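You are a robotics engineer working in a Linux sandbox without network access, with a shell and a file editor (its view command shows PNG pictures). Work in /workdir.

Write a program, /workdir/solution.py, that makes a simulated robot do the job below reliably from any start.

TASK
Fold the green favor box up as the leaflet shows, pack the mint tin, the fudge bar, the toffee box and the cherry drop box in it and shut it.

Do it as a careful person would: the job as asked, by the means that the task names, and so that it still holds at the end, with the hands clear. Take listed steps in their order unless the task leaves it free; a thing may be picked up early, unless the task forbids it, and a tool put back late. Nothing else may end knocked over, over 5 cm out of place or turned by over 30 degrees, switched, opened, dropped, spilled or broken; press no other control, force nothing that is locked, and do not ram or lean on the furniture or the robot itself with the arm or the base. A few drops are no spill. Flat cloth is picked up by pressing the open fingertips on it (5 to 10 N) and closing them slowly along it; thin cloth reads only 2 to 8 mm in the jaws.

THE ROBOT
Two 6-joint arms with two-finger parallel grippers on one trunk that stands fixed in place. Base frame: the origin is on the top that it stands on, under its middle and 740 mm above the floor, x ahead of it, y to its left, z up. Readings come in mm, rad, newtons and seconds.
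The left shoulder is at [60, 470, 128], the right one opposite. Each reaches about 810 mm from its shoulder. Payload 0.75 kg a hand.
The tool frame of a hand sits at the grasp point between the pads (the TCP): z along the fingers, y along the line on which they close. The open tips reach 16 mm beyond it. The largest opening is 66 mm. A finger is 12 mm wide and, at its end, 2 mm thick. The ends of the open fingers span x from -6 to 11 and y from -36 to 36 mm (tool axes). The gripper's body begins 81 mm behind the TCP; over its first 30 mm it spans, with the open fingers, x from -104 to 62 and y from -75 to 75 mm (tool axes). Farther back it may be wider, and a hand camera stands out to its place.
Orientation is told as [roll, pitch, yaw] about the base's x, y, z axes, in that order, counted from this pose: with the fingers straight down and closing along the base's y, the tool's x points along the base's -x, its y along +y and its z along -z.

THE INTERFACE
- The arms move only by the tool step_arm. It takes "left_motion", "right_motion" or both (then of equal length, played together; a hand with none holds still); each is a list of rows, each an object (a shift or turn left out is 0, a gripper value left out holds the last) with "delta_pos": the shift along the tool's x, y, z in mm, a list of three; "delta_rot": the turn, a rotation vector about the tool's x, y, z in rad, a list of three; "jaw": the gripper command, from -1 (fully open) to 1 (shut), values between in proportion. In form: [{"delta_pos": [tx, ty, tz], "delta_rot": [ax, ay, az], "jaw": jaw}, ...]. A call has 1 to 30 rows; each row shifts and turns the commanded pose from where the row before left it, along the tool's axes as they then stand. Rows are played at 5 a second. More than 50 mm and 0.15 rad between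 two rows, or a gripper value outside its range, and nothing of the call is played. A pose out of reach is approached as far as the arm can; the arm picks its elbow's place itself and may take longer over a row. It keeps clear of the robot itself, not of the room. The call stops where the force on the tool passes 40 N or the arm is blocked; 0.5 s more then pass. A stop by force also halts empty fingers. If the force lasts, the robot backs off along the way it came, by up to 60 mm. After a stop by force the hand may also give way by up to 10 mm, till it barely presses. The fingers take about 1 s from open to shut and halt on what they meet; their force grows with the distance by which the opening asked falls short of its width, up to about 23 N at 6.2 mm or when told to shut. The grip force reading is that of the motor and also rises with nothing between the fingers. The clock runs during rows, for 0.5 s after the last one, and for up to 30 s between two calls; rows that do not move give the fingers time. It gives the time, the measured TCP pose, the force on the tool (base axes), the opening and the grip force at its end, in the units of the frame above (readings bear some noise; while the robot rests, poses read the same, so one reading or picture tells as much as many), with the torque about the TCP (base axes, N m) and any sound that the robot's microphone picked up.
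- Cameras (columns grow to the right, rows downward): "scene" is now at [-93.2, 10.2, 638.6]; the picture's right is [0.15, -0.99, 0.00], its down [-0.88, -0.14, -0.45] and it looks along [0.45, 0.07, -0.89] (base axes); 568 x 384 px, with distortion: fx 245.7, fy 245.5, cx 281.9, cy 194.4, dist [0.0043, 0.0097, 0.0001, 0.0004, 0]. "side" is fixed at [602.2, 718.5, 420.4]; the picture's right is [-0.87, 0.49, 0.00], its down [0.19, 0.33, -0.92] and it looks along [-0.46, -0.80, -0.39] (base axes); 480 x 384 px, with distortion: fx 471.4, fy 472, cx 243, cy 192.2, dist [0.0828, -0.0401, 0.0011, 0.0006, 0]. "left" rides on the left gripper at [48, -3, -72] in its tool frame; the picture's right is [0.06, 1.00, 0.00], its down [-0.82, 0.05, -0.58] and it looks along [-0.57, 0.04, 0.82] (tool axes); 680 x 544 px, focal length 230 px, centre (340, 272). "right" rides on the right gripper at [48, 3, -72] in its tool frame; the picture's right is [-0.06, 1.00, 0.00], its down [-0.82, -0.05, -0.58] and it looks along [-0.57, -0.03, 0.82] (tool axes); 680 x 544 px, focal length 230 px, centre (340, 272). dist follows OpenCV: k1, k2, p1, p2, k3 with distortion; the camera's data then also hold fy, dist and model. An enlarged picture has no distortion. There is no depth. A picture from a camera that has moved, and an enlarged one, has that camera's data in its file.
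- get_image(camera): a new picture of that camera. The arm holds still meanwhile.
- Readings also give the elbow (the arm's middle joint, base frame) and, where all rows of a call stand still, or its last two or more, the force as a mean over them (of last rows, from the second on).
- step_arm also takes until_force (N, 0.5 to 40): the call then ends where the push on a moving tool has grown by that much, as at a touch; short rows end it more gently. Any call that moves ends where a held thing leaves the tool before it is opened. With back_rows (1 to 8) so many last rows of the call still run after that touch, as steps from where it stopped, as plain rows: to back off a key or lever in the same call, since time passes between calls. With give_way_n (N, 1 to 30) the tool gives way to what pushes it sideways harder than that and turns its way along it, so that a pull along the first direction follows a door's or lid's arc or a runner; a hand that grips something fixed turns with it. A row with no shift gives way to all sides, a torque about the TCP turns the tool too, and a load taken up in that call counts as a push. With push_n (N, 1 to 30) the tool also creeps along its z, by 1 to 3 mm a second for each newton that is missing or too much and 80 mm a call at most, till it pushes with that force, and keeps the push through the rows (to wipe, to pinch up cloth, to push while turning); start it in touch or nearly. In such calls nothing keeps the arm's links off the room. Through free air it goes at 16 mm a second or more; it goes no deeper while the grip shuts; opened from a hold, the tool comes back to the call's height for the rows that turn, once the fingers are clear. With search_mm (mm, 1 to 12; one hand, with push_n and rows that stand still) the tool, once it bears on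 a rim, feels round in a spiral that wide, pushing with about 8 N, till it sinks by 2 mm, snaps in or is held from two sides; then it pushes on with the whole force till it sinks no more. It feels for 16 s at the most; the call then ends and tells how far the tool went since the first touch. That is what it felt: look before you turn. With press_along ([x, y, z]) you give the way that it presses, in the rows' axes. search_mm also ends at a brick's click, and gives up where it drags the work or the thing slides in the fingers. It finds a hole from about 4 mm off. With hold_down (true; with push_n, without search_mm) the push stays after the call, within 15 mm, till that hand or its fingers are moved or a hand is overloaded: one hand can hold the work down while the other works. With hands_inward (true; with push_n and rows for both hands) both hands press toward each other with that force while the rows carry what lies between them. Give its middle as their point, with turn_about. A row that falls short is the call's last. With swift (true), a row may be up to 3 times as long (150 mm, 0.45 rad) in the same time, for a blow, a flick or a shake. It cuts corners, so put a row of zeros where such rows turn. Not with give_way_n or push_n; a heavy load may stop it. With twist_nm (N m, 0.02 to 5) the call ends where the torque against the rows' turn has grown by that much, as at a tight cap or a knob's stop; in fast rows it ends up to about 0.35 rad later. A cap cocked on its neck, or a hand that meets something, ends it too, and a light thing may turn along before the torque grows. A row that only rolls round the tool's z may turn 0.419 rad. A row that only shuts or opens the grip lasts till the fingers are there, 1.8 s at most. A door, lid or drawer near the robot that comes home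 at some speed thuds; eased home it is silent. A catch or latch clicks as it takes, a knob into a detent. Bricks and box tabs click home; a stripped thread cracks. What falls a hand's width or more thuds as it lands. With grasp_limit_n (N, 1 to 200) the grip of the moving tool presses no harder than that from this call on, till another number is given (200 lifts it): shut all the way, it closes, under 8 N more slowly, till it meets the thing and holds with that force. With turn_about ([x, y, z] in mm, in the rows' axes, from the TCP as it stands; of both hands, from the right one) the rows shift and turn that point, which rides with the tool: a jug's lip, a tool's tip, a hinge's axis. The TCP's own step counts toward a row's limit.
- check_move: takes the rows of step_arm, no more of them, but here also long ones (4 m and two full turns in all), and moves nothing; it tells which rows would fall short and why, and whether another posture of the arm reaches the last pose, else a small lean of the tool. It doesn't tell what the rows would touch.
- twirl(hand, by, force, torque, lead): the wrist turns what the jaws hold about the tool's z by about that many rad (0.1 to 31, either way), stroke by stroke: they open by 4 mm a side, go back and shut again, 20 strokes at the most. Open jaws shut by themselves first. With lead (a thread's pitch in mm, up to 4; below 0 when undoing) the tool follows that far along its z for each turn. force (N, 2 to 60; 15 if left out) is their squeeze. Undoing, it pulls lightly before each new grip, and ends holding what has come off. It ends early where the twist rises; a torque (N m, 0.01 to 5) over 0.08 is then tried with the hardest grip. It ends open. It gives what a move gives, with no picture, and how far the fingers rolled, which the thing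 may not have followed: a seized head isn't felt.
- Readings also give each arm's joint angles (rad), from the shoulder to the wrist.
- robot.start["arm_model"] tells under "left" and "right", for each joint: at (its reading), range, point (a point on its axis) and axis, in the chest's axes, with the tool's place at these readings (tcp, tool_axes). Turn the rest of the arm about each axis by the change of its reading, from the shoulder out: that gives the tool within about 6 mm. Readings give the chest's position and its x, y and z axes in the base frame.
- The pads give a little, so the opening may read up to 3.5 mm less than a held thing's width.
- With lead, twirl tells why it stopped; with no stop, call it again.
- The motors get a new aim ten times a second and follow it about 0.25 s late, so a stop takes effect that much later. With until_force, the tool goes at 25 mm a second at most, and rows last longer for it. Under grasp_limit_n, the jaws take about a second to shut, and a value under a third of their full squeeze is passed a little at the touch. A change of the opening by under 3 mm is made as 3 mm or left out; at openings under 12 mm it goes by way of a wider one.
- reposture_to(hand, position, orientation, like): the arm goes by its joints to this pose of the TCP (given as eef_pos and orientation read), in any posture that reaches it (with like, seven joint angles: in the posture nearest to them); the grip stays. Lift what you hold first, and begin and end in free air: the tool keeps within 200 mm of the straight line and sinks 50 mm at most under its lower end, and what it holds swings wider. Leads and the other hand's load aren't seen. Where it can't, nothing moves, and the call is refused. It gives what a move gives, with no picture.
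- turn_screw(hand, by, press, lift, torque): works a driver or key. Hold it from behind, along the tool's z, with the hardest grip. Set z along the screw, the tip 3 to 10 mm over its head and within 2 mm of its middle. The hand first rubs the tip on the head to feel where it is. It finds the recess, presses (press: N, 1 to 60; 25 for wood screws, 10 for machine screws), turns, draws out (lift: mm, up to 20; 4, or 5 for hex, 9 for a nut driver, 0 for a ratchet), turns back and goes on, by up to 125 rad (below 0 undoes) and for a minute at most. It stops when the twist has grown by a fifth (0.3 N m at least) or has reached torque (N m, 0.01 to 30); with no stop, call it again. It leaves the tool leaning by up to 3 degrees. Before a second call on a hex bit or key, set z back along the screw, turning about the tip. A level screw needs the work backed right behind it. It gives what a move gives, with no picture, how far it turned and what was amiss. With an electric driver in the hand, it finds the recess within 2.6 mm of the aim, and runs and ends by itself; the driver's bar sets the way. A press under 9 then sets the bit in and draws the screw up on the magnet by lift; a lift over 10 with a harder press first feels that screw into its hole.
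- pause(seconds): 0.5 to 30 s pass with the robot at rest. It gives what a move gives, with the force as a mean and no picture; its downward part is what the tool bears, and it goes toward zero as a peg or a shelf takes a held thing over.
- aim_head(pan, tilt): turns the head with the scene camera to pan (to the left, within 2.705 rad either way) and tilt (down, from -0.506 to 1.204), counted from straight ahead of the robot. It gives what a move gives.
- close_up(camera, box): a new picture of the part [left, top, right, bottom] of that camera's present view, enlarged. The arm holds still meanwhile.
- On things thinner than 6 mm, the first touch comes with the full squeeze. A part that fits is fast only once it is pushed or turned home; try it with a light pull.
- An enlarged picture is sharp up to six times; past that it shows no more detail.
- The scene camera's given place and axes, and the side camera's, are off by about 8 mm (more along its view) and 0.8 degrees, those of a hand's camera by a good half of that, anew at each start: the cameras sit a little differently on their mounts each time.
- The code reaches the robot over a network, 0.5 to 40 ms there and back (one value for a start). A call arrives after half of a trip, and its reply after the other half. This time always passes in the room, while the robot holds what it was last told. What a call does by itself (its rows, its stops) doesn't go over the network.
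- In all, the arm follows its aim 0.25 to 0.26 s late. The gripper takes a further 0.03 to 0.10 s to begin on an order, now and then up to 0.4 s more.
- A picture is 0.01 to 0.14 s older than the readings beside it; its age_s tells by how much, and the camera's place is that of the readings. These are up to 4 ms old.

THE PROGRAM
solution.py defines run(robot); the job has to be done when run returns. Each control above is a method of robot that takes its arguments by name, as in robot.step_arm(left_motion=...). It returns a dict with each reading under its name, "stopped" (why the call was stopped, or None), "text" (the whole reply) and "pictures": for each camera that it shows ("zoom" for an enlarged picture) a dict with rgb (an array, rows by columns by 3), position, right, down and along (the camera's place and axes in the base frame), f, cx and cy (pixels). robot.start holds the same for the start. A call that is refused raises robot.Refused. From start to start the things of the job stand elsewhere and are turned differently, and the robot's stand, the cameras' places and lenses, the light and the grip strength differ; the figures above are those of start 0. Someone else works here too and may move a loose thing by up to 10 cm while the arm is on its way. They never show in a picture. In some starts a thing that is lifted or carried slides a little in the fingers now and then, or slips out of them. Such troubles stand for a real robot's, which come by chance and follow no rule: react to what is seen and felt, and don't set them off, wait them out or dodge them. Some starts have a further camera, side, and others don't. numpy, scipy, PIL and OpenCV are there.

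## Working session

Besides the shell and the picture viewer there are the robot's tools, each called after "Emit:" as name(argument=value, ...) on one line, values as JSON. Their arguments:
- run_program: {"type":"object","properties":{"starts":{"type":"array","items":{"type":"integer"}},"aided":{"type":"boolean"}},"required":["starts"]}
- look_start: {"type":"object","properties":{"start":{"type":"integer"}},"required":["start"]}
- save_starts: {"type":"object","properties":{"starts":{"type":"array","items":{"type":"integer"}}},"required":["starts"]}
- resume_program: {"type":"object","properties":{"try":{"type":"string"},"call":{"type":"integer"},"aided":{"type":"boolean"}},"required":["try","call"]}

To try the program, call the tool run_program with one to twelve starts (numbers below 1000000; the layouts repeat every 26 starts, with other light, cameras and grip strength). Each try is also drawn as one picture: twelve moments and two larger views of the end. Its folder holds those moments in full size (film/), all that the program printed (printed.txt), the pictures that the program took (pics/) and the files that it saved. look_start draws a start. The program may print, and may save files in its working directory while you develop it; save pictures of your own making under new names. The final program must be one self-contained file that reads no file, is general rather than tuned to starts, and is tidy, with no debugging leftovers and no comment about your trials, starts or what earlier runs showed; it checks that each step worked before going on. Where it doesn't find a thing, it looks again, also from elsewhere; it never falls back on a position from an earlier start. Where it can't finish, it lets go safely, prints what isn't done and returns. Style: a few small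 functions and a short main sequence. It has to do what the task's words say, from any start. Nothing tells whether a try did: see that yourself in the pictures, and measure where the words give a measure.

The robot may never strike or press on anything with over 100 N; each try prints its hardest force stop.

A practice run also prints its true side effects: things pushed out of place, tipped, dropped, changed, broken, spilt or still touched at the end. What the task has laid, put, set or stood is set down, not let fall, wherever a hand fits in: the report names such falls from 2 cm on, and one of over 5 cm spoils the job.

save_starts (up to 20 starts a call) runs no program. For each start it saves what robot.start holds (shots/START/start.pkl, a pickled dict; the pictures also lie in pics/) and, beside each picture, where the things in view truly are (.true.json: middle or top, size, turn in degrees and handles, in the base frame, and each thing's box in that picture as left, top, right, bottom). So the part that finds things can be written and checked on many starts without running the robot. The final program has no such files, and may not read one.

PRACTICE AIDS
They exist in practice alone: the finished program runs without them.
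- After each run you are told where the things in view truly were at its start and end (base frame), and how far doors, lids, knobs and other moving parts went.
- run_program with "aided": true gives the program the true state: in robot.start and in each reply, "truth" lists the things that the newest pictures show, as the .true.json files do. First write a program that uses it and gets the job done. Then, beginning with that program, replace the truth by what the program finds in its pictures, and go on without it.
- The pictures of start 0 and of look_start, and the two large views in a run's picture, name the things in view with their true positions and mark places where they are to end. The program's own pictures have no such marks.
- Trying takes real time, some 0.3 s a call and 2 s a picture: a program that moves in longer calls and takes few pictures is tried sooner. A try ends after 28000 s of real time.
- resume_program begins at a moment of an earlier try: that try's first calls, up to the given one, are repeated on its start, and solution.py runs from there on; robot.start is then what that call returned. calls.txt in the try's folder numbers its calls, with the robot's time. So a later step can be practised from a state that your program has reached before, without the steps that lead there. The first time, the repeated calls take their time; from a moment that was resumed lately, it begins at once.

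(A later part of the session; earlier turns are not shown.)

View /workdir/tmp/v.png

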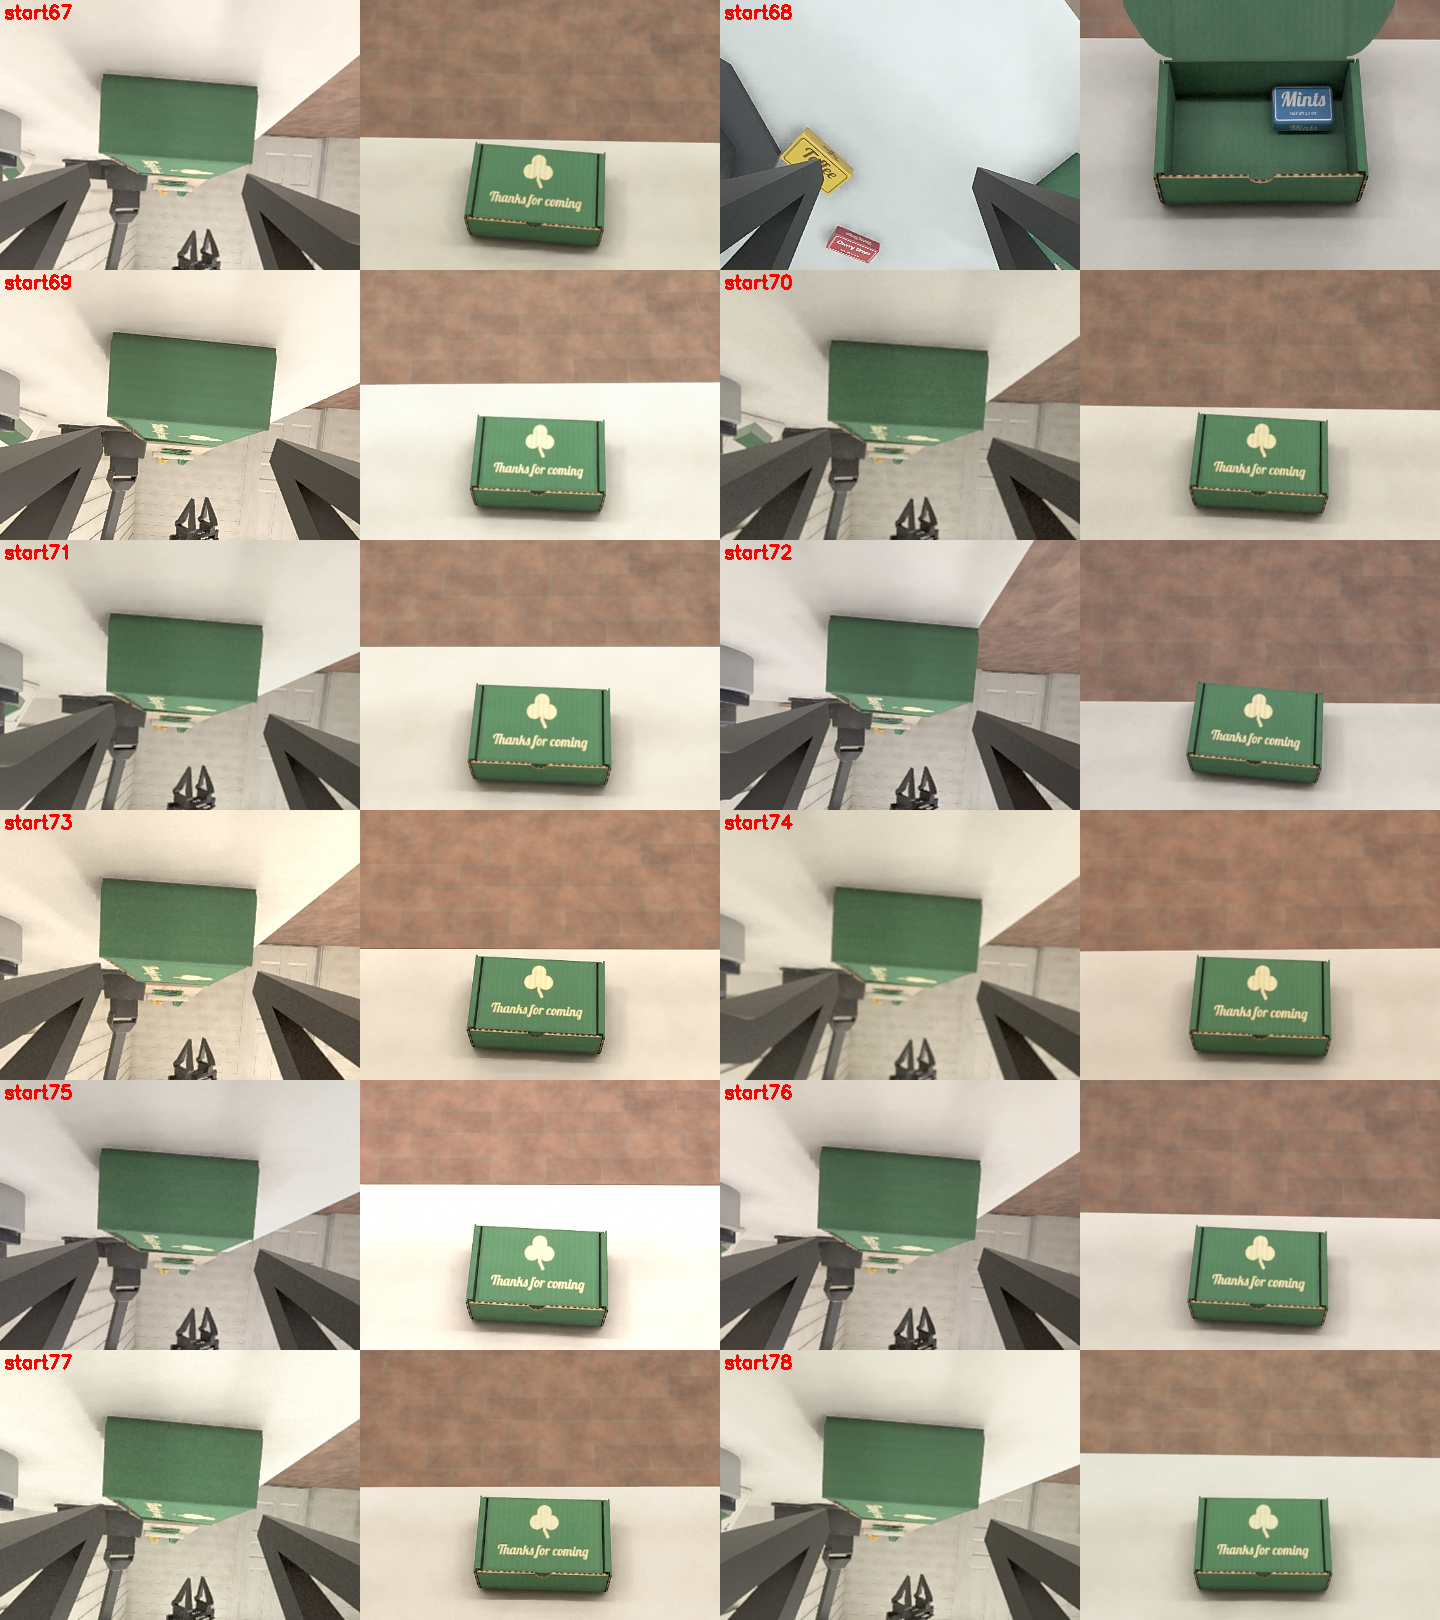

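```bash
cd /workdir && cat dev/p6_pack.py
```

```text
# ---------------------------------------------------------------- packing

GRIP_HEIGHT, CARRY_HEIGHT, HALF_TURN = 6.0, 32.0, np.array([0, 0, 180])
# Where each sweet is let down in the box, in the order of packing. The first two are then pushed to the back wall.
SLOT = {'mint tin': (-5, 43), 'fudge bar': (-8, -37), 'toffee box': (8, -40.5), 'cherry drop box': (11, 39)}


def over(place, height):
    """The upright grasp across a sweet that lies at x, y with its length along a bearing."""
    return grasp((*place[:2], height), place[2], 0)


def offset(place, other):
    """The least shift and turn from one place of a sweet to another."""
    x, y, bearing = np.subtract(place, other)
    return np.array([x, y, (bearing + 90) % 180 - 90])


def table_views(rig):
    """Pairs of views of the table on either side of the box: from the head, then from the hands."""
    yield [rig.scene_view([(x, arm.side * y, 0) for x in (-40, rig.edge) for y in (40, 580)]) for arm in rig.arms]
    for bearing in (135, 30, 240):
        goals = {arm: grasp((230, 290 * arm.side, 150), bearing * arm.side, 5) for arm in rig.arms}
        rig.swing(goals, gap=rig.both(OPEN))
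        yield [rig.hand_view(arm) for arm in rig.arms]


def in_box(rig, place):
    return (np.abs(apply(np.linalg.inv(rig.belief.box()), (*place, 0))[:2]) < (FLOOR_X, FLOOR_Y)).all()


def on_table(rig, place):
    """Whether a place is on the table, and neither in the box nor under the robot's trunk."""
    return (-50 < place[0] < rig.edge and rig.ends[0] < place[1] < rig.ends[1]
            and np.hypot(*place) > 70 and not in_box(rig, place))


def survey(rig, names):
    """Finds sweets on the table. A poor sight of one near its known place only confirms that place."""
    best = {name: (0, None) for name in names}
    for views in table_views(rig):
        for name in names:
            sights = [find_sweet(view, name, partial(on_table, rig)) for view in views]
            best[name] = max(best[name], *sights, key=lambda sight: sight[0])
        if min(score for score, _ in best.values()) > 0.82:
            break
    for name, (score, place) in best.items():
        versus(rig, 'survey', name, score, place)
        if score < 0.5:
            raise Failed(f'the {name} is not in sight')
        if score > 0.82 or name not in rig.sweets or np.hypot(*(place - rig.sweets[name])[:2]) > 35:
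            rig.sweets[name] = place


def confirm(rig, arm, name, place):
    """The exact place of a sweet under an open hand, if it still lies about where it was."""
    score, seen = find_sweet(rig.hand_view(arm), name, partial(on_table, rig)); versus(rig, 'hover', name, score, seen)
    if score > 0.82:
        rig.sweets[name] = seen
    if score < 0.6 or np.abs(offset(seen, place)).max() > 12:
        raise Failed(f'the {name} is not where it was')
    return place + offset(seen, place)


def card_at(way):
    return np.vstack([apply(pose((x, y, 0)) @ turn(Z, yaw), EDGE_POINT[::3]) for x, y, yaw in way])


def swept(rig):
    """Points of the table that the card and the folding hands will pass over."""
    square, turned = (rig.edge - OVERHANG, 0, 0), (rig.edge - OVERHANG - 4, 0, -180)
    now = rig.belief['box'][[0, 1, 5]]
    way = [*np.linspace(now, square, 6), *half_turn(square, turned), *np.linspace(turned, HOME, 4)]
    hands = [(HOME[0] + x, side * y, 0) for x in (-37, 13) for side in (1, -1) for y in range(200, 360, 25)]
    return np.vstack([card_at(way), hands])


def room(name, place, points):
    """The distance between a sweet's outline and the nearest of the points."""
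    local = apply(np.linalg.inv(over(place, 0)), points)[:, :2]
    return np.linalg.norm(np.maximum(np.abs(local) - np.array(SWEETS[name][:2]) / 2, 0), axis=1).min()


def free_spot(rig, arm, name, bearing, points):
    """The nearest place in easy reach where a sweet has room."""
    rings = [(*(place[:2] + polar((0, 0), 45, angle)), 0) for other, place in rig.sweets.items() if other != name
             for angle in range(0, 360, 30)]
    points = np.vstack([points, *rings])
    grid = [(x, arm.side * y) for x in range(15, int(rig.edge) - 44, 10) for y in range(180, 560, 10)]
    spots = [np.array([*at, bearing]) for at in grid if np.hypot(*(at - arm.chain.points[0][:2])) > 205]
    now = rig.sweets[name]
    return min(spots, key=lambda spot: np.hypot(*(spot - now)[:2]) - 100 * min(room(name, spot, points), 25))


def slide(rig, arm, touch, *way):
    """Slides a sweet along under the fingertips, lowering them in small steps whenever it does not bear them."""
    rig.grip({arm: 16})
    rig.move({arm: [raised(touch, 34), raised(touch, 26)]}, speed=60)
    borne = rig.upthrust(arm) + 6
    for a, b in zip((touch, *way), way):
        for share in np.linspace(0, 1, 2 + int(np.linalg.norm((b - a)[:3, 3]) / 15))[1:]:
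            while rig.upthrust(arm) < borne and arm.goal[2, 3] > touch[2, 3] - 6:
                rig.move({arm: [raised(arm.goal, -1.5)]})
            state(rig, 'pressed')
            rig.move({arm: [raised(between(a, b, share), arm.goal[2, 3] - touch[2, 3])]}, speed=45)
    state(rig, 'drawn')
    lift_off(rig, arm, height=70)


def draw_out(rig, arm, name):
    """Slides a sweet to a free spot, away from the arm's base or whatever else leaves the hand no room."""
    place = rig.sweets[name]
    away = unit(place[:2] - arm.chain.points[0][:2])
    bearing = np.degrees(np.arctan2(away[1], away[0]))
    for lean in (5, 15, 25, 35, 45):
        touch = grasp((*(place[:2] + 3 * away), SWEET_HEIGHT + lean / 11), bearing, lean, 180)
        if rig.clear(arm, [raised(pose((*(-5 * away), 0)) @ touch, z) for z in (70, 50, 30, 15, -4)]):
            break
    else:
        raise Failed(f'the {name} lies out of reach')
    card = np.vstack([apply(T, EDGE_POINT[EDGE_PANEL == k]) for k, T in enumerate(rig.belief.panels())])
    spot = free_spot(rig, arm, name, place[2], card)
    rig.swing({arm: raised(touch, 60)}, gap={arm: OPEN})
    rig.move({arm: [raised(touch, 42)]})
    seen = confirm(rig, arm, name, place)
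    slide(rig, arm, *(pose((*(at - place)[:2], 0)) @ touch for at in (seen, spot)))
    rig.sweets[name] = spot
    stand_by(rig, arm)


def wrist_roll(arm, place):
    try:
        return arm.posture_for(over(place, GRIP_HEIGHT))[5]
    except Failed:
        return 10


def grasp_for(rig, arm, place, then):
    """The grasp on a sweet that turns the wrist least on the way to its next place, if the arm can make one."""
    inward = arm.chain.points[0][:2] - place[:2]
    for option in sorted((place, place + HALF_TURN), key=lambda p: abs(wrist_roll(arm, p) - wrist_roll(arm, then))):
        nearer = option + (*(12 * unit(inward)), 0)
        if np.linalg.norm(inward) > 178 and wrist_roll(arm, nearer) < 10 \
                and rig.clear(arm, [over(nearer, z) for z in (80, 60, 40, 25, 12, 0)]):
            return option


def is_hemmed_in(rig, name):
    """Whether another sweet or a wall of the box stands where the open fingers would go."""
    T = over(rig.sweets[name], 0)
    tips = apply(T, [(x, y, 0) for x in (-10, 10) for y in (-40, -30, 30, 40)])
    knuckles = apply(T, [(x, y, 0) for x in (-28, 28) for y in (-62, 62)])
    return (any(room(other, place, tips) < 4 for other, place in rig.sweets.items() if other != name)
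            or any(in_box(rig, point[:2]) for point in knuckles))


def check_hold(arm, name):
    if not -5 < arm.gap - SWEETS[name][1] < 2:
        raise Failed(f'the {name} is not in the hand')


def take(rig, arm, name, then):
    """Grips a sweet and lifts it a little."""
    place = grasp_for(rig, arm, rig.sweets[name], then)
    if place is None or is_hemmed_in(rig, name):
        draw_out(rig, arm, name)
        raise Failed(f'the {name} had to be drawn clear first')
    rig.swing({arm: over(place, 80)}, gap={arm: OPEN})
    for height in (45, 25):
        rig.move({arm: [over(place, height)]}, speed=80)
        place = confirm(rig, arm, name, place)
    rig.move({arm: [over(place, 24)]}, speed=60)
    rig.settle(arm, within=1.2)
    rig.move({arm: [over(place, GRIP_HEIGHT)]}, speed=25)
    rig.settle(arm, within=1.5)
    rig.grip({arm: 0}); state(rig, 'gripped')
    check_hold(arm, name)
    arm.taken_from = place
    rig.move({arm: [over(place, CARRY_HEIGHT)]}, speed=60)


def set_down(rig, arm, name, spot, level):
    """Lets a held sweet down at a spot, allowing for how it sits in the fingers."""
    check_hold(arm, name)
    tip = arm.tip()[:3]
    heights = tip[2, 3] - GRIP_HEIGHT + np.array([0, SWEET_HEIGHT])
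    score, seen = find_sweet(rig.hand_view(arm), name, lambda place: np.hypot(*(place - tip[:2, 3])) < 35, heights); versus(rig, 'in hand', name, score, seen)
    along = np.clip((seen[:2] - tip[:2, 3]) @ tip[:2, 0], -15, 15) if score > 0.7 else 0
    down = over(spot, level + GRIP_HEIGHT) @ pose((-along, 0, 0)); log('along', round(along, 1))
    rig.move({arm: [raised(down, 20)]}, speed=80)
    rig.settle(arm)
    rig.move({arm: [down]}, speed=40); state(rig, 'down')
    arm.taken_from = None
    rig.grip({arm: SWEETS[name][1] + 4})
    rig.move({arm: [raised(down, 25)]}, speed=80)


def in_the_way(rig):
    points = swept(rig)
    return [name for name, place in rig.sweets.items() if room(name, place, points) < 12]


def clear_table(rig):
    """Moves the sweets that lie where the box will be folded."""
    if not rig.sweets:
        survey(rig, SWEETS)
    for name in in_the_way(rig):
        arm = rig.nearer(rig.sweets[name])
        spot = free_spot(rig, arm, name, -90 * arm.side, swept(rig)); log('spot', name, spot)
        spot = min(spot, spot + HALF_TURN, key=lambda option: abs(wrist_roll(arm, option)))
        take(rig, arm, name, spot)
        rig.swing({arm: over(spot, CARRY_HEIGHT)})
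        set_down(rig, arm, name, spot, 0)
        rig.sweets[name] = spot
        retreat(rig)


def table_is_clear(rig):
    survey(rig, SWEETS)
    return not in_the_way(rig)


def shove(rig, arm, name):
    """Pushes a sweet in the box against the back wall with the shut fingers."""
    (x, y), width = SLOT[name], SWEETS[name][1]
    ahead, home = (rig.belief.box() @ over((a, y, 90 * arm.facing), 9) for a in (x + width / 2 + 12, width - 50))
    rig.move({arm: [raised(arm.goal, 1), raised(ahead, 25)]}, gap={arm: 0}, speed=40)
    rig.move({arm: [ahead, home]}, speed=50); state(rig, 'shoved')
    rig.move({arm: [raised(between(home, ahead, 0.2), 10)]})


def find_in_box(rig, name):
    """A sweet's place in the box frame, if it lies in the box. Only its top is lit there."""
    box, top = rig.belief.box(), CARD + SWEET_HEIGHT
    view = rig.scene_view(apply(box, [(x, y, z) for x in (-90, 90) for y in (-140, 140) for z in (0, WALL)]))
    score, place = find_sweet(view, name, partial(in_box, rig), (top - 1, top)); log('  in box', name, round(score, 2))
    if score > 0.5:
        return np.r_[apply(np.linalg.inv(box), (*place[:2], 0))[:2], place[2] - rig.belief['box'][5]]


def arrange(rig, name, place):
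    """Slides a sweet that lies amiss in the box to its place, by way of the front row."""
    box, (x, y) = rig.belief.box(), SLOT[name]
    arm = rig.nearer(apply(box, (x, y, 0)))
    goal = np.array([x if x > 0 else -20, y, 90 * arm.facing])
    start = goal + offset(place, goal)
    start[:2] = np.clip(start[:2], (-24, -62), (24, 62))
    way = [box @ over(at, CARD + SWEET_HEIGHT) for at in (start, (16, start[1], goal[2]), (16, *goal[1:]), goal)]
    rig.swing({arm: raised(way[0], 70)})
    slide(rig, arm, *way)
    if x < 0:
        shove(rig, arm, name)


def level_for(rig, name):
    """The height at which a sweet is let go: over the floor, or over another sweet that lies in its place."""
    def outline(name, place):
        return cv2.convexHull(np.float32(sweet_corners(name, place)[:4, :2]))

    slot = outline(name, (*SLOT[name], 90))
    if any(cv2.intersectConvexConvex(slot, outline(*other))[0] > 100 for other in rig.packed.items()):
        return CARD + SWEET_HEIGHT
    return CARD + (4 if SLOT[name][0] > 0 else 0)


def pack(rig, name):
    if name in rig.packed:
        return arrange(rig, name, rig.packed[name])
    survey(rig, [name])
    arm, box, (x, y) = rig.nearer(rig.sweets[name]), rig.belief.box(), SLOT[name]
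    bearing, level = rig.belief['box'][5] + 90 * arm.facing, level_for(rig, name)
    door, spot = (np.r_[apply(box, (x, b, 0))[:2], bearing] for b in (170 * arm.facing, y))
    take(rig, arm, name, spot)
    rig.swing({arm: over(door, CARRY_HEIGHT)})
    check_hold(arm, name)
    rig.move({arm: [over(door, 72), over(spot, 72)]})
    set_down(rig, arm, name, spot, level)
    if level == CARD:
        shove(rig, arm, name)


def is_packed(rig, name):
    """Whether a sweet lies clear of where the tuck and the wings go, and in its row unless it was slid already."""
    look(rig, {'lid': rig.belief['lid'][0]}, spread=4)
    was_slid = rig.packed.pop(name, None) is not None
    place = find_in_box(rig, name); log('   at', place)
    if place is None:
        return False
    rig.packed[name] = place
    rig.sweets.pop(name, None)
    corners, (x, y) = sweet_corners(name, place), SLOT[name]
    front, side = corners[:, 0].max(), np.abs(corners[:, 1]).max()
    in_row = abs(place[1] - y) < 15 and (x > 0 or front < SWEETS[name][1] - 45)
    return front < 44 and side < 82 and (in_row or was_slid)
```

```bash
cd /workdir && cat dev/p3_move.py dev/p8_run.py; cat dev/stages.py
```

```text
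# ---------------------------------------------------------------- moving

STIFFNESS = np.array([60, 265, 227, 78, 37, 10.4])
FRICTION = np.array([4, 16, 10, 4, 5, 4]) * 1e-3


def grasp(tip, bearing, lean, roll=0):
    """A pose of the fingertips. The hand leans from upright toward a bearing. At roll 0 the fingers close
    across that bearing, with the camera underneath."""
    return pose(tip) @ turn(Z, bearing) @ turn(Y, lean) @ turn(Z, roll) @ turn(X, 180)


class Arm:
    """Plans in true poses of the fingertips and leads the soft joints by what their friction holds back."""

    def __init__(self, start, hand, belief):
        self.hand, self.side, self.belief, self.chain = hand, SIDE[hand], belief, belief.chains[hand]
        self.mount = np.linalg.inv(read_tool(start, hand) @ FINGERTIP) @ Picture(start['pictures'][hand]).told
        self.sag, self.calibrated, self.taken_from = np.zeros(3), False, None
        self.read(start)
        self.let_be()

    def read(self, reply):
        rough = np.array(reply[self.hand + '_joint angles'])[JOINTS]
        self.q = self.chain.solve(read_tool(reply, self.hand), rough)[0]
        self.gap = reply[self.hand + '_finger_gap']

    def let_be(self):
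        """Takes the measured pose as the commanded one, as the robot does at the start and after a stop."""
        self.aim, self.command = self.q.copy(), self.chain.forward(self.q)
        self.heading, self.bias, self.push = np.zeros(6), np.zeros(6), np.zeros(3)

    def tip(self, q=None):
        return self.belief.fingertip(self.hand, self.q if q is None else q)

    @property
    def goal(self):
        return self.tip(self.aim)

    @property
    def is_aside(self):
        return self.goal[2, 3] > 160 and abs(self.goal[1, 3]) > 280

    @property
    def facing(self):
        """The sign of the box's y on this arm's side."""
        return self.side if self.belief.box()[0, 0] > 0 else -self.side

    def at(self, tip, bearing, lean, roll=0, lower=0):
        """A grasp in the box frame, told as for the left hand and mirrored for the right. With the gap
        between the fingers given as lower, the point is that of the lower finger."""
        s = self.facing
        return self.belief.box() @ grasp(np.multiply(tip, (1, s, 1)), s * bearing, lean, s * roll) \
            @ pose((0, -s * np.sign(roll) * lower / 2, 0))

    def joints_for(self, goal, q):
        q, miss = self.chain.solve(goal, q, self.tip)
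        if miss > 1 or (q < self.chain.range[:, 0] + 0.02).any() or (q > self.chain.range[:, 1] - 0.02).any():
            raise Failed(f'the {self.hand} hand cannot reach {np.round(goal[:3, 3])}')
        return q

    def posture_for(self, goal):
        """The joint angles for a goal with the forearm turned least."""
        found = []
        for bend, roll in ((1, 0), (1, 2), (1, -2), (-1, 0), (-1, 2), (-1, -2)):
            try:
                found.append(self.joints_for(goal, np.r_[self.chain.rest[:3], 0, bend, roll]))
            except Failed:
                pass
        if not found:
            raise Failed(f'the {self.hand} hand cannot reach {np.round(goal[:3, 3])}')
        return min(found, key=lambda q: abs(q[3]) + (q[4] < 0))

    def row(self, q, push):
        """The row that takes the joints to q, with the fingertips pushing with a force (N) on what they touch."""
        self.heading = np.clip(self.heading + (q - self.aim) / 1e-3, -1, 1)
        self.bias *= np.exp(-np.abs(q - self.aim) / 0.04)
        self.aim, self.push = q, push
        strain = self.chain.jacobian(q)[:3].T @ push / 1000 / STIFFNESS
        self.heading = np.clip(self.heading + 0.3 * strain / FRICTION, -1, 1)
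        lag = FRICTION * self.heading
        reach = np.hypot(*(apply(self.chain.forward(q), (0, 0, -100)) - self.chain.points[1])[:2])
        lag[1] += (reach - 330) * (2.2e-5 * self.heading[1] - 5.5e-5)
        command = pose(-self.sag) @ self.chain.forward(q + lag + self.bias + strain)
        step = np.linalg.inv(self.command) @ command
        self.command = command
        return {'delta_pos': step[:3, 3].tolist(), 'delta_rot': rotvec(step).tolist()}


class Rig:
    def __init__(self, robot):
        self.robot, self.reply = robot, robot.start
        self.belief = Belief({hand: Chain(robot.start, hand) for hand in HANDS})
        self.arms = self.left, self.right = [Arm(robot.start, hand, self.belief) for hand in HANDS]
        self.scene = Picture(robot.start['pictures']['scene'])
        self.edge, self.ends, self.sweets, self.packed, self.clicks = None, None, {}, {}, 0

    def both(self, value):
        return dict.fromkeys(self.arms, value)

    def nearer(self, place):
        return self.left if place[1] > 0 else self.right

    def call(self, control, **arguments):
        self.reply = getattr(self.robot, control)(**arguments)
        self.clicks += self.reply['text'].count('click')
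        for arm in self.arms if control in ('step_arm', 'pause') else ():
            arm.read(self.reply)
        return self.reply

    def play(self, plans, gap=None, **options):
        """Plays each arm's list of joint angles and pushes. Card that slips from the fingers is no cause to stop."""
        gap, slips = gap or {}, 0
        while any(plans.values()):
            rows = {arm: [arm.row(*step) if step else {} for step in plan[:30]] for arm, plan in plans.items()}
            for arm in gap:
                rows[arm][0]['jaw'] = 1 - 2 * gap[arm] / OPEN
            stop = self.call('step_arm', **{arm.hand + '_motion': rows[arm] for arm in rows}, **options)['stopped']
            done = 30
            if 'short by' in self.reply['text']:
                stop = 'the pose is out of reach'
            if stop:
                log('STOP', stop)
                for arm in self.arms:
                    arm.let_be()
                slips += 1
                if 'left the tool' not in stop or slips > 3 or any(arm.taken_from is not None for arm in plans):
                    raise Failed('a move was stopped: ' + stop)
                done = int(re.search(r'row (\d+)', stop)[1]) - 1
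            plans = {arm: plan[done:] for arm, plan in plans.items()}

    def move(self, paths, speed=120, gap=None, push=None):
        """Leads each arm through its list of poses, at a speed in mm/s. The fingers go to their gap at
        once; the push (N, per arm) is reached by the end of the first stretch."""
        plans = {arm: [(arm.aim, arm.push)] for arm in paths}
        for goals in zip(*paths.values()):
            starts = [arm.tip(plan[-1][0]) for arm, plan in plans.items()]
            pushes = [(plan[-1][1], np.array((push or {}).get(arm, (0, 0, 0)), float)) for arm, plan in plans.items()]
            span = max(max(np.linalg.norm(b[:3, 3] - a[:3, 3]) * 5 / speed,
                           np.linalg.norm(rotvec(a.T @ b)) / min(0.09, speed / 700), np.linalg.norm(g - f) / 2.5)
                       for a, b, (f, g) in zip(starts, goals, pushes))
            count = max(1, int(np.ceil(span - 0.1)))
            for share in np.arange(1, count + 1) / count:
                for (arm, plan), a, b, (f, g) in zip(plans.items(), starts, goals, pushes):
                    plan.append((arm.joints_for(between(a, b, share), plan[-1][0]), f + share * (g - f)))
        self.play({arm: plan[1:] for arm, plan in plans.items()}, gap)

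    def swing(self, goals, gap=None):
        """Takes arms by their joints to poses in free air, and learns there how far they sag."""
        ways = {arm: np.linspace(arm.aim, arm.posture_for(goal), 41) for arm, goal in goals.items()}
        steps = [np.linalg.inv(arm.tip(p)) @ arm.tip(q) for arm, way in ways.items() for p, q in zip(way, way[1:])]
        count = int(np.ceil(40 * max(max(np.linalg.norm(T[:3, 3]) / 30, np.linalg.norm(rotvec(T)) / 0.1)
                                     for T in steps)))
        count = max(count, *(int(np.abs(way[-1] - way[0]).max() / 0.14) + 1 for way in ways.values()))
        self.play({arm: [(q, np.zeros(3)) for q in np.linspace(way[0], way[-1], count + 1)[1:]]
                   for arm, way in ways.items()}, gap)
        for arm in goals:
            arm.sag = np.clip(arm.sag + 0.3 * (arm.tip() - arm.goal)[:3, 3], -8, 8)

    def clear(self, arm, goals):
        """Whether the arm passes through these poses without meeting the robot itself."""
        way = list(np.linspace(arm.aim, arm.posture_for(goals[0]), 9)[1:])
        for goal in goals[1:]:
            way.append(arm.joints_for(goal, way[-1]))
        poses = [arm.command] + [arm.chain.forward(q) for q in way]
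        steps = [np.linalg.inv(a) @ b for a, b in zip(poses, poses[1:])]
        rows = [{'delta_pos': step[:3, 3].tolist(), 'delta_rot': rotvec(step).tolist()} for step in steps]
        return 'fall short' not in self.call('check_move', **{arm.hand + '_motion': rows})['text']

    def settle(self, *arms, within=0.7):
        """Corrects the commands of hands in free air till they stand at their goals."""
        for _ in range(5):
            off = [arm for arm in arms if np.linalg.norm((arm.tip() - arm.goal)[:3, 3]) > within]
            if not off:
                return
            for arm in off:
                error = arm.aim - arm.q
                matters = np.linalg.norm(arm.chain.jacobian(arm.q)[:3], axis=0) * np.abs(error) > within / 2
                back = matters & (error * arm.heading < 0)
                arm.heading = np.where(back, np.sign(error), arm.heading)
                bias = np.where(back, -0.35 * FRICTION * arm.heading, arm.bias + 0.9 * error * matters)
                arm.bias = bias.clip(-0.04, 0.04)
            self.play({arm: [(arm.aim, arm.push)] for arm in off})

    def upthrust(self, arm):
        return self.reply[arm.hand + '_force'][2]

    def grip(self, gaps, force=200):
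        self.play({arm: [None] for arm in gaps}, gaps, grasp_limit_n=force)

    def wait(self, seconds):
        self.call('pause', seconds=seconds)

    def hand_view(self, arm):
        return View(self.belief, self.call('get_image', camera=arm.hand)['pictures'][arm.hand], arm)

    def scene_view(self, points=None, margin=6):
        """The head's picture, enlarged to the part that shows the points if any are given."""
        if points is None:
            return View(self.belief, self.call('get_image', camera='scene')['pictures']['scene'])
        pixels = self.scene.project(self.scene.told @ nudge(self.belief['scene']), np.array(points, float))
        size = np.array(self.scene.rgb.shape[1::-1])
        box = np.r_[np.clip(pixels.min(0) - margin, 0, size - 20), np.clip(pixels.max(0) + margin, 20, size)]
        return View(self.belief, self.call('close_up', camera='scene', box=box.tolist())['pictures']['zoom'])


# ---------------------------------------------------------------- the job

def free_hands(rig):
    """Lets go of whatever the hands are at. A sweet that is still in a hand is put back first."""
    for arm in rig.arms:
        place, arm.taken_from = arm.taken_from, None
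        with suppress(Failed):
            if place is not None:
                rig.grip({arm: 0})
                if arm.gap > 10:
                    rise(rig, arm, 72)
                    rig.swing({arm: over(place, 72)})
                    rig.move({arm: [over(place, GRIP_HEIGHT)]}, speed=60)
            if not arm.is_aside:
                let_go(rig, arm, gap=min(arm.gap + 20, OPEN))


def carry_out(rig, act, is_done, tries):
    for _ in range(tries):
        try:
            act(rig)
        except Failed as trouble:
            print('Trouble:', trouble); log('TROUBLE', trouble); state(rig, 'trouble')
            free_hands(rig)
        retreat(rig)
        if is_done(rig):
            return
        log('NOT DONE')
    raise Failed(f'no success in {tries} tries')


STEPS = [
    ('find the box', calibrate, is_calibrated, 2),
    ('make room on the table', clear_table, table_is_clear, 10),
    ('lay the box to the edge', square_up, is_square, 3),
    ('fold the front wall', raise_front, front_stands, 3),
    ('turn the box round', turn_round, is_turned, 3),
    ('fold the back wall', raise_back, back_stands, 3),
    ('fold the ears', fold_ears, ears_are_in, 3),
    ('fold the side walls', fold_sides, sides_stand, 3),
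    ('lock the tabs', lock_sides, tabs_have_clicked, 3),
    *((f'pack the {name}', partial(pack, name=name), partial(is_packed, name=name), 7) for name in SLOT),
    ('shut the lid', shut_lid, is_shut, 4),
]


def run(robot):
    rig = Rig(robot)
    for k, (_, act, is_done, tries) in enumerate(STEPS):
        try:
            carry_out(rig, act, is_done, tries)
        except (Failed, robot.Refused) as trouble:
            with suppress(Failed, robot.Refused):
                free_hands(rig)
                retreat(rig)
            print(f'Stopped: {trouble}. Not done:', '; '.join(step[0] for step in STEPS[k:]))
            return
    print('The box is folded, packed and shut.')

TAGS = 'cal clear square front turned back ears sides locked mint fudge toffee cherry done'.split()
def go(rig, first='cal', last='done'):
    for tag, (_, act, is_done, tries) in list(zip(TAGS, STEPS))[TAGS.index(first):TAGS.index(last) + 1]:
        carry_out(rig, act, is_done, tries); state(rig, '## ' + tag); ckpt(rig, tag)
    log('   ALL', {k[:9]: int(round(v)) for k, v in LAST.items() if np.ndim(v) == 0 and abs(v) > 2})
```

```bash
cd /workdir && ls runs | tail -20; ls runs/076_start68; tail -30 runs/076_start68/printed.txt; ls runs/076_start68/pics | tail -30; sed -n 345,420p runs/076_start68/calls.txt | cut -c1-220
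```

```text
075_start60
075_start61
075_start62
075_start63
075_start64
075_start65
075_start66
076_start67
076_start68
076_start69
076_start70
076_start71
076_start72
076_start73
076_start74
076_start75
076_start76
076_start77
076_start78
077_start68
calls.txt
film
film.png
pics
printed.txt
solution.py
Trouble: the fudge bar had to be drawn clear first
Trouble: the fudge bar lies out of reach
Trouble: the fudge bar lies out of reach
Trouble: the fudge bar lies out of reach
Trouble: the fudge bar lies out of reach
Trouble: the fudge bar lies out of reach
Trouble: the fudge bar lies out of reach
Stopped: no success in 7 tries. Not done: pack the fudge bar; pack the toffee box; pack the cherry drop box; shut the lid
474_zoom.json
474_zoom.png
476_left.json
476_left.png
477_right.json
477_right.png
479_left.json
479_left.png
480_right.json
480_right.png
492_zoom.json
492_zoom.png
493_zoom.json
493_zoom.png
494_zoom.json
494_zoom.png
495_zoom.json
495_zoom.png
497_left.json
497_left.png
498_right.json
498_right.png
500_left.json
500_left.png
501_right.json
501_right.png
512_zoom.json
512_zoom.png
513_zoom.json
513_zoom.png
345 517.2 s step_arm
346 518.0 s step_arm
347 518.0 s close_up
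348 518.3 s close_up
349 518.4 s close_up
350 518.4 s close_up
351 519.7 s step_arm
352 519.8 s get_image
353 519.8 s get_image
354 524.4 s step_arm
355 524.4 s get_image
356 524.4 s get_image
357 524.8 s check_move
358 524.9 s check_move
359 524.9 s check_move
360 525.0 s check_move
361 525.0 s check_move
362 525.7 s step_arm
363 526.9 s step_arm
364 527.6 s step_arm
365 528.8 s step_arm
366 533.2 s step_arm
367 533.2 s close_up
368 533.5 s close_up
369 533.6 s close_up
370 533.6 s close_up
371 534.9 s step_arm
372 534.9 s get_image
373 535.0 s get_image
374 539.6 s step_arm
375 539.6 s get_image
376 539.6 s get_image
377 540.0 s check_move
378 540.1 s check_move
379 540.1 s check_move
380 540.2 s check_move
381 540.2 s check_move
382 540.9 s step_arm
383 542.0 s step_arm
384 542.8 s step_arm
385 543.9 s step_arm
386 548.3 s step_arm
387 548.3 s close_up
388 548.6 s close_up
389 548.7 s close_up
390 548.8 s close_up
391 550.1 s step_arm
392 550.1 s get_image
393 550.1 s get_image
394 554.8 s step_arm
395 554.8 s get_image
396 554.9 s get_image
397 555.2 s check_move
398 555.3 s check_move
399 555.3 s check_move
400 555.4 s check_move
401 555.4 s check_move
402 556.1 s step_arm
403 557.3 s step_arm
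404 558.0 s step_arm
405 559.2 s step_arm
406 563.6 s step_arm
407 563.6 s close_up
408 563.9 s close_up
409 564.0 s close_up
410 564.0 s close_up
411 565.3 s step_arm
412 565.4 s get_image
413 565.4 s get_image
414 570.0 s step_arm
415 570.0 s get_image
416 570.1 s get_image
417 570.5 s check_move
418 570.5 s check_move
419 570.6 s check_move
420 570.6 s check_move
```

```bash
cd /workdir && cat dev/dbg.py dev/mk.sh dev/inject.py; grep -n "def retreat" -A32 dev/p*.py; grep -n "def stand_by" -A14 dev/p*.py;  grep -n "def lift_off" -A14 dev/p*.py
```

```text
# ---- development only
import pickle, sys, time, os
np.set_printoptions(precision=1, suppress=True, linewidth=220)
LOG = open('log.txt', 'w') if __name__ != '__main__' else sys.stdout
def log(*a):
    print(*a, file=LOG); LOG.flush()
def overlay(view, name=None):
    im = view.picture.rgb[..., ::-1].copy()
    which, locate, normal = view.outline()
    for u, v in locate(): im[int(v + .5), int(u + .5)] = (0, 0, 255)
    if name: cv2.imwrite(name, im)
    return im
def true_box(truth):
    M={'left front ear':(79.1,-113.4),'right front ear':(79.1,113.4),'left outer wall':(0,-120.1),'right outer wall':(0,120.1),'left wall top':(0,-149.8),'right wall top':(0,149.8),'left inner wall':(0,-179.1),'right inner wall':(0,179.1),'left back ear':(-79.1,-113.4),'right back ear':(-79.1,113.4),'':(0,0)}
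    A=[];B=[]
    for t in truth:
        n=t['name'][len('green favor box '):]
        if t['name'].startswith('green') and n in M: A.append(complex(*M[n]));B.append(complex(*t['centre'][:2]))
    A=np.array(A);B=np.array(B); r=((B-B.mean())*np.conj(A-A.mean())).sum(); r/=abs(r); o=B.mean()-r*A.mean()
    return np.array([o.real,o.imag,np.degrees(np.angle(r))])
TN = {'front wall':'front','back wall':'back','lid':'lid'}
for w_, m_ in (('left','-'),('right','+')):
    TN.update({w_+' front ear':'front ear'+m_, w_+' back ear':'back ear'+m_, w_+' outer wall':'outer'+m_, w_+' wall top':'top'+m_, w_+' inner wall':'inner'+m_, w_+' lid wing':'wing'+m_})
def truth_line(reply):
    out = []
    for t in reply.get('truth') or []:
        n = t['name'][len('green favor box '):]
        if t['name'] == 'green favor box': out.insert(0, f"box{t['centre']}y{t['yaw']-90:.0f}t{t['tilt']}")
        elif 'now' in t and abs(t['now']) > 0.5: out.append(f"{TN.get(n, n)}={t['now']:.0f}")
    return ' '.join(out)
class Counted:
    def __init__(self, robot, n=0):
        self.r, self.n, self.start, self.last, self.moved = robot, n, robot.start, robot.start, robot.start
        self.Refused = robot.Refused
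    def __getattr__(self, k):
        def f(**a):
            self.n += 1; self.last = getattr(self.r, k)(**a)
            if 'left_force' in self.last: self.moved = self.last
            if 'sound' in self.last['text'] or 'click' in self.last['text']: log('  SOUND', [l for l in self.last['text'].split('\n') if 'sound' in l or 'click' in l])
            if k == 'step_arm' and 'short' in self.last['text']: log('  SHORT', [l[:200] for l in self.last['text'].split('\n') if 'short' in l])
            return self.last
        return f
def ckpt(rig, name):
    robot = rig.robot; rig.robot = None
    d = dict(n=robot.n, rig={k: v for k, v in rig.__dict__.items() if k not in ('belief', 'arms', 'left', 'right', 'scene')}, scene=rig.scene.__dict__,
             x=rig.belief.x, P=rig.belief.P, start=rig.first, arms=[{k: v for k, v in a.__dict__.items() if k not in ('belief', 'chain')} for a in rig.arms])
    pickle.dump(d, open(f'ck_{name}.pkl', 'wb')); rig.robot = robot; log('CKPT', name, 'call', robot.n, 't', robot.moved['time_s'])
def fresh(robot):
    rig = Rig(Counted(robot)); rig.first = robot.start; return rig
def restore(robot, path):
    d = pickle.load(open(path, 'rb'))
    class F: start = d['start']
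    rig = Rig(F); rig.__dict__.update(d['rig']); rig.robot = Counted(robot, d['n']); rig.belief.x, rig.belief.P = d['x'], d['P']; rig.scene.__dict__ = d['scene']
    for a, s in zip(rig.arms, d['arms']): s.pop('goal', 0); a.__dict__.update(s)
    return rig
SNAPS = []; SNAP = False
LAST = {}
def state(rig, tag=''):
    B = np.linalg.inv(rig.belief.box()); I = lambda v: ','.join(str(int(round(x))) for x in v)
    arms = [f"{a.hand[0].upper()} {I((B @ a.tip())[:3, 3])} e{I(B[:3,:3] @ (a.tip() - a.goal)[:3, 3])} F{I(rig.robot.moved[a.hand + '_force'])} g{a.gap:.0f}" for a in rig.arms if a.tip()[2, 3] < 160]
    now = truth_now(rig.robot.last); new = {k: v for k, v in now.items() if np.abs(np.subtract(LAST.get(k, 0), v)).max() > 1.4}; LAST.update(new)
    log(f'{tag:8s}', *arms, '|', *[f'{k}={I(np.atleast_1d(v))}' for k, v in new.items()])
def truth_now(reply):
    out = {}
    for t in reply.get('truth') or []:
        n = t['name'][len('green favor box '):]
        if t['name'] == 'green favor box': out['box'] = (*t['centre'], t['yaw'] - 90, t['tilt'])
        elif 'now' in t: out[TN.get(n, n)] = t['now']
        elif not t['name'].startswith('green') and 'yaw' in t: out[t['name'][:5]] = (*t['centre'], t['yaw'])
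    return out
def snap(rig, tag='', at=(0, 0, 30), size=330, cams=('side', 'scene')):
    if not SNAP: return state(rig, tag)
    P = apply(rig.belief.box(), at); ims = []
    for cam in cams:
        if cam in HANDS:
            im = rig.robot.get_image(camera=cam)['pictures'][cam]['rgb']
        else:
            pic = rig.first['pictures'][cam]; H, W = pic['rgb'].shape[:2]; d = P - pic['position']; z = d @ pic['along']
            c = np.array([pic['cx'] + pic['f'] * (d @ pic['right']) / z, pic['cy'] + pic['f'] * (d @ pic['down']) / z]); w = min(W, size * pic['f'] / z); h = w * H / W
            x = float(np.clip(c[0] - w / 2, 0, W - w)); y = float(np.clip(c[1] - h / 2, 0, H - h))
            im = rig.robot.close_up(camera=cam, box=[x, y, x + w, y + h])['pictures']['zoom']['rgb']
        im = cv2.resize((255 * (im[..., ::-1] / 255.) ** .75).astype(np.uint8), (400, 300), interpolation=cv2.INTER_AREA)
        cv2.putText(im, tag, (4, 16), 0, .55, (0, 0, 255), 2); SNAPS.append(im)
    n = 4 if len(SNAPS) > 3 else len(SNAPS); L = SNAPS + [0 * SNAPS[0]] * (-len(SNAPS) % n)
    cv2.imwrite('snaps.png', np.vstack([np.hstack(L[i:i + n]) for i in range(0, len(L), n)]))
    state(rig, tag)
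def run(robot):
    import traceback
    try: experiment(robot)
    except Exception: log(traceback.format_exc()[-900:])
TRACE = []
_play = Rig.play
def play(self, rows, gap=None, **o):
    _play(self, rows, gap, **o)
    for arm in rows:
        TRACE.append(dict(hand=arm.hand, q=arm.q.copy(), aim=arm.aim.copy(), sent=arm.chain.solve(arm.command, arm.aim)[0], heading=arm.heading.copy(), push=arm.push.copy(), t=self.reply['time_s'], F=self.reply[arm.hand + '_force'], tip=arm.tip(), n=len(rows[arm])))
    if len(TRACE) % 20 < 2: pickle.dump(TRACE, open('trace.pkl', 'wb'))
Rig.play = play
FULL = False
def full(rig, tag):
    if not FULL and not tag.startswith('##'): return state(rig, tag)
    t = rig.robot.get_image(camera='side')['truth'] if 'side' in rig.first['pictures'] else []
    rig.robot.get_image(camera='scene'); rig.robot.last = {'truth': t + rig.robot.last['truth']}; state(rig, tag)
import itertools
from scipy.spatial import ConvexHull
def cube(x,y,z): return np.array(list(itertools.product(x,y,z)),float)
def hand_parts(gap):
    P = {}
    for s,n in ((1,'f+'),(-1,'f-')):
        g = gap/2
        P[n] = np.vstack([cube((-5.5,5.5),(g,g+2.5),(0,)), cube((-22,17.5),(g,g+24.5),(-50,))])*(1,s,1)
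        P[n+'u'] = np.vstack([cube((-22,17.5),(g+2,g+24.5),(-50,)), cube((-27,24),(g+3,g+27),(-68,)), cube((-24,18),(g,g+27),(-95,))])*(1,s,1)
    P['rail'] = cube((-24,20),(-75,75),(-95,-119)); P['motor'] = cube((-30,30),(-38,38),(-119,-216))
    P['d405'] = np.vstack([cube((-107,-60),(-23,23),(-100,-145)), cube((-20,),(-23,23),(-115,-150))]); P['cam'] = cube((26,60),(-19,19),(-76,-110))
    return {n: (ConvexHull(p).equations, np.vstack([p, (p[:, None] + p[None]).reshape(-1, 3) / 2])) for n, p in P.items()}
PPTS = []
for k_ in range(len(NAMES)):
    r_, c_ = np.nonzero(PANEL_MAP[::6, ::6] == k_); PPTS.append(np.vstack([np.c_[c_*6-280, r_*6-240, 0*r_+1.5], EDGE_POINT[EDGE_PANEL == k_]]))
def clearance(rig, ways, gaps, lim=15):
    pts = [apply(T, p) for T, p in zip(rig.belief.panels(), PPTS)]; own = np.concatenate([[k]*len(p) for k, p in enumerate(pts)]); pts = np.vstack(pts); worst = {}
    M = {a: hand_parts(max(a.gap, gaps.get(a, 0))) for a in rig.arms}
    n = len(next(iter(ways.values())))
    for i in range(n):
        Ts = {a: a.tip(ways[a][i] if a in ways else a.aim) for a in rig.arms}
        for a in ways:
            b = rig.arms[a is rig.left]; I = np.linalg.inv(Ts[a]); loc = apply(I, pts); oth = apply(I @ Ts[b], np.vstack([v for _, v in M[b].values()]))
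            for name, (eq, v) in M[a].items():
                d = (loc @ eq[:, :3].T + eq[:, 3]).max(1); w = apply(Ts[a], v)
                for what, dd in ((NAMES[own[d.argmin()]], d.min() - 1.5), ('table', w[:, 2].min() - 12), ('hand', (oth @ eq[:, :3].T + eq[:, 3]).max(1).min() - 10),
                                 ('pole', (np.hypot(w[:, 0] - 30 + 0.2 * w[:, 2], w[:, 1]) - np.where(w[:, 2] < 25, 45, 20)).min() - 10)):
                    key = (a.hand[0], what)
                    if dd < worst.get(key, (lim,))[0]: worst[key] = (round(dd), name, f'{i}/{n}')
    if worst: log('  CLOSE', worst)
_swing = Rig.swing
def swing(self, goals, gap=None):
    def spy(self_, plans, g=None, **o):
        Rig.play = play
        clearance(self, {a: [q for q, _ in p] for a, p in plans.items()}, gap or {}); play(self_, plans, g, **o)
    Rig.play = spy
    try: _swing(self, goals, gap)
    finally: Rig.play = play
Rig.swing = swing

def versus(rig, tag, name, score, place):
    t = [t for t in rig.robot.last.get('truth') or [] if t['name'] == name]
    e = '' if not t or place is None else np.r_[place[:2] - t[0]['centre'][:2], (place[2] - t[0]['yaw'] + 90) % 180 - 90]
    log(' ', tag, name[:5], round(score, 2), place, 'err', e)
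def tabs(rig, tag=''):
    n = truth_now(rig.robot.last); out = []
    for m in '+-':
        if all(k + m in n for k in ('outer', 'top', 'inner')):
            o, t, i = (n[k + m] for k in ('outer', 'top', 'inner')); a = np.radians(np.cumsum([o, t, i])); L = np.array([53, 7, 53])
            out.append(f"{m} {o:.1f} {t:.1f} {i:.1f} y{93.2 + L @ np.cos(a):.1f} z{1.5 + L @ np.sin(a):.1f}")
    log(f'   tab {tag:8s}', *out, 'clicks', rig.clicks, 'gaps', [round(a.gap, 1) for a in rig.arms])
#!/bin/bash
# usage: mk.sh < experiment
cd /workdir; cat dev/p[0-9]_*.py dev/dbg.py dev/stages.py - > solution.py
_pack = pack
FAULTS = {}
def drop(rig, arm):
    rig.grip({arm: 60}); rig.grip({arm: 0}); raise Failed('injected slip')
def faulty(rig, name):
    fault = FAULTS.pop(name, None)
    if fault is None: return _pack(rig, name)
    survey(rig, [name])
    arm, box, (x, y) = rig.nearer(rig.sweets[name]), rig.belief.box(), SLOT[name]
    bearing = rig.belief['box'][5] + 90 * arm.facing
    door, spot = (np.r_[apply(box, (x, b, 0))[:2], bearing] for b in (170 * arm.facing, y))
    take(rig, arm, name, spot)
    rig.swing({arm: over(door, CARRY_HEIGHT)})
    if fault == 'table': drop(rig, arm)
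    rig.move({arm: [over(door, 72)]})
    if fault == 'stop': raise Failed('injected stop')
    a, b, turned, height = fault
    at = np.r_[apply(box, (a, b * arm.facing, 0))[:2], bearing + turned]
    rig.move({arm: [over(at, 72), over(at, height)]}); drop(rig, arm)
for k, name in enumerate(SLOT):
    STEPS[9 + k] = (STEPS[9 + k][0], partial(faulty, name=name), *STEPS[9 + k][2:])
dev/p5_fold.py:49:def retreat(rig):
dev/p5_fold.py-50-    for arm in rig.arms:
dev/p5_fold.py-51-        rise(rig, arm, 90)
dev/p5_fold.py-52-    stand_by(rig, *rig.arms)
dev/p5_fold.py-53-
dev/p5_fold.py-54-
dev/p5_fold.py-55-def let_go(rig, *arms, gap=40):
dev/p5_fold.py-56-    rig.grip({arm: gap for arm in arms})
dev/p5_fold.py-57-    rig.move({arm: [backed(arm.goal, 70)] for arm in arms})
dev/p5_fold.py-58-
dev/p5_fold.py-59-
dev/p5_fold.py-60-def expect(rig, spread, angles):
dev/p5_fold.py-61-    for name, angle in angles.items():
dev/p5_fold.py-62-        rig.belief.reset(name, spread, angle)
dev/p5_fold.py-63-
dev/p5_fold.py-64-
dev/p5_fold.py-65-def look(rig, *guesses, spread=10, arm=None):
dev/p5_fold.py-66-    """Finds the box anew, from the head or an arm, folded about as in the one of these guesses that fits best."""
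dev/p5_fold.py-67-    belief = rig.belief
dev/p5_fold.py-68-    before = belief.x.copy(), belief.P.copy()
dev/p5_fold.py-69-    extent = [apply(belief.box() @ T, outline) for guess in guesses or [{}]
dev/p5_fold.py-70-              for T, outline in zip(panel_poses({**belief.angles(), **guess}).values(), OUTLINES)]
dev/p5_fold.py-71-    for shift, yaw, margin, least in ((10, 5, 12, 0.7), (40, 15, 60, 0.6)):
dev/p5_fold.py-72-        view, fits = rig.hand_view(arm) if arm else rig.scene_view(np.vstack(extent), margin), []
dev/p5_fold.py-73-        for guess in guesses or [{}]:
dev/p5_fold.py-74-            belief.x, belief.P = (part.copy() for part in before)
dev/p5_fold.py-75-            belief.reset('box', [shift, shift, 0.01, 0.01, 0.01, yaw])
dev/p5_fold.py-76-            expect(rig, spread, guess)
dev/p5_fold.py-77-            fits.append((view.search_box(), belief.x, belief.P))
dev/p5_fold.py-78-        match, belief.x, belief.P = max(fits, key=lambda fit: fit[0])
dev/p5_fold.py-79-        if match > least:
dev/p5_fold.py-80-            share = view.fit_box((8, 4, 2))
dev/p5_fold.py-81-            log('look', np.array([f[0] * 100 for f in fits]), round(share, 2), belief['box'][[0, 1, 5]], {k: round(v) for k, v in belief.angles().items() if any(k in g for g in guesses)})
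dev/p5_fold.py:39:def stand_by(rig, *arms):
dev/p5_fold.py-40-    """Takes hands aside, out of the head's sight of the box."""
dev/p5_fold.py-41-    rig.swing({arm: grasp((290, 300 * arm.side, 170), -45 * arm.side + 180, 5) for arm in arms})
dev/p5_fold.py-42-
dev/p5_fold.py-43-
dev/p5_fold.py-44-def rise(rig, arm, height):
dev/p5_fold.py-45-    if arm.goal[2, 3] < height:
dev/p5_fold.py-46-        rig.move({arm: [raised(arm.goal, height - arm.goal[2, 3])]})
dev/p5_fold.py-47-
dev/p5_fold.py-48-
dev/p5_fold.py-49-def retreat(rig):
dev/p5_fold.py-50-    for arm in rig.arms:
dev/p5_fold.py-51-        rise(rig, arm, 90)
dev/p5_fold.py-52-    stand_by(rig, *rig.arms)
dev/p5_fold.py-53-
dev/p5_fold.py:34:def lift_off(rig, *arms, height=60):
dev/p5_fold.py-35-    rig.move({arm: [arm.goal, raised(arm.goal, 10)] for arm in arms}, speed=60)
dev/p5_fold.py-36-    rig.move({arm: [raised(arm.goal, height)] for arm in arms})
dev/p5_fold.py-37-
dev/p5_fold.py-38-
dev/p5_fold.py-39-def stand_by(rig, *arms):
dev/p5_fold.py-40-    """Takes hands aside, out of the head's sight of the box."""
dev/p5_fold.py-41-    rig.swing({arm: grasp((290, 300 * arm.side, 170), -45 * arm.side + 180, 5) for arm in arms})
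dev/p5_fold.py-42-
dev/p5_fold.py-43-
dev/p5_fold.py-44-def rise(rig, arm, height):
dev/p5_fold.py-45-    if arm.goal[2, 3] < height:
dev/p5_fold.py-46-        rig.move({arm: [raised(arm.goal, height - arm.goal[2, 3])]})
dev/p5_fold.py-47-
dev/p5_fold.py-48-
```

```bash
cd /workdir && ls runs/076_start68/film; python3 - <<'E'
import cv2,glob,numpy as np
fs=sorted(glob.glob('runs/076_start68/pics/*.png'))
sel=[f for f in fs if f.split('/')[-1][:3] in ('495','498','501','513')]
print(sel)
ims=[cv2.resize(cv2.imread(f),(680,544)) for f in sel]
cv2.imwrite('tmp/v.png',np.vstack([np.hstack(ims[:2]),np.hstack(ims[2:4])]))
E
```

```text
00_0s.png
01_17s.png
02_51s.png
03_74s.png
04_94s.png
05_134s.png
06_194s.png
07_244s.png
08_303s.png
09_384s.png
10_535s.png
11_611s.png
['runs/076_start68/pics/495_zoom.png', 'runs/076_start68/pics/498_right.png', 'runs/076_start68/pics/501_right.png', 'runs/076_start68/pics/513_zoom.png']
```

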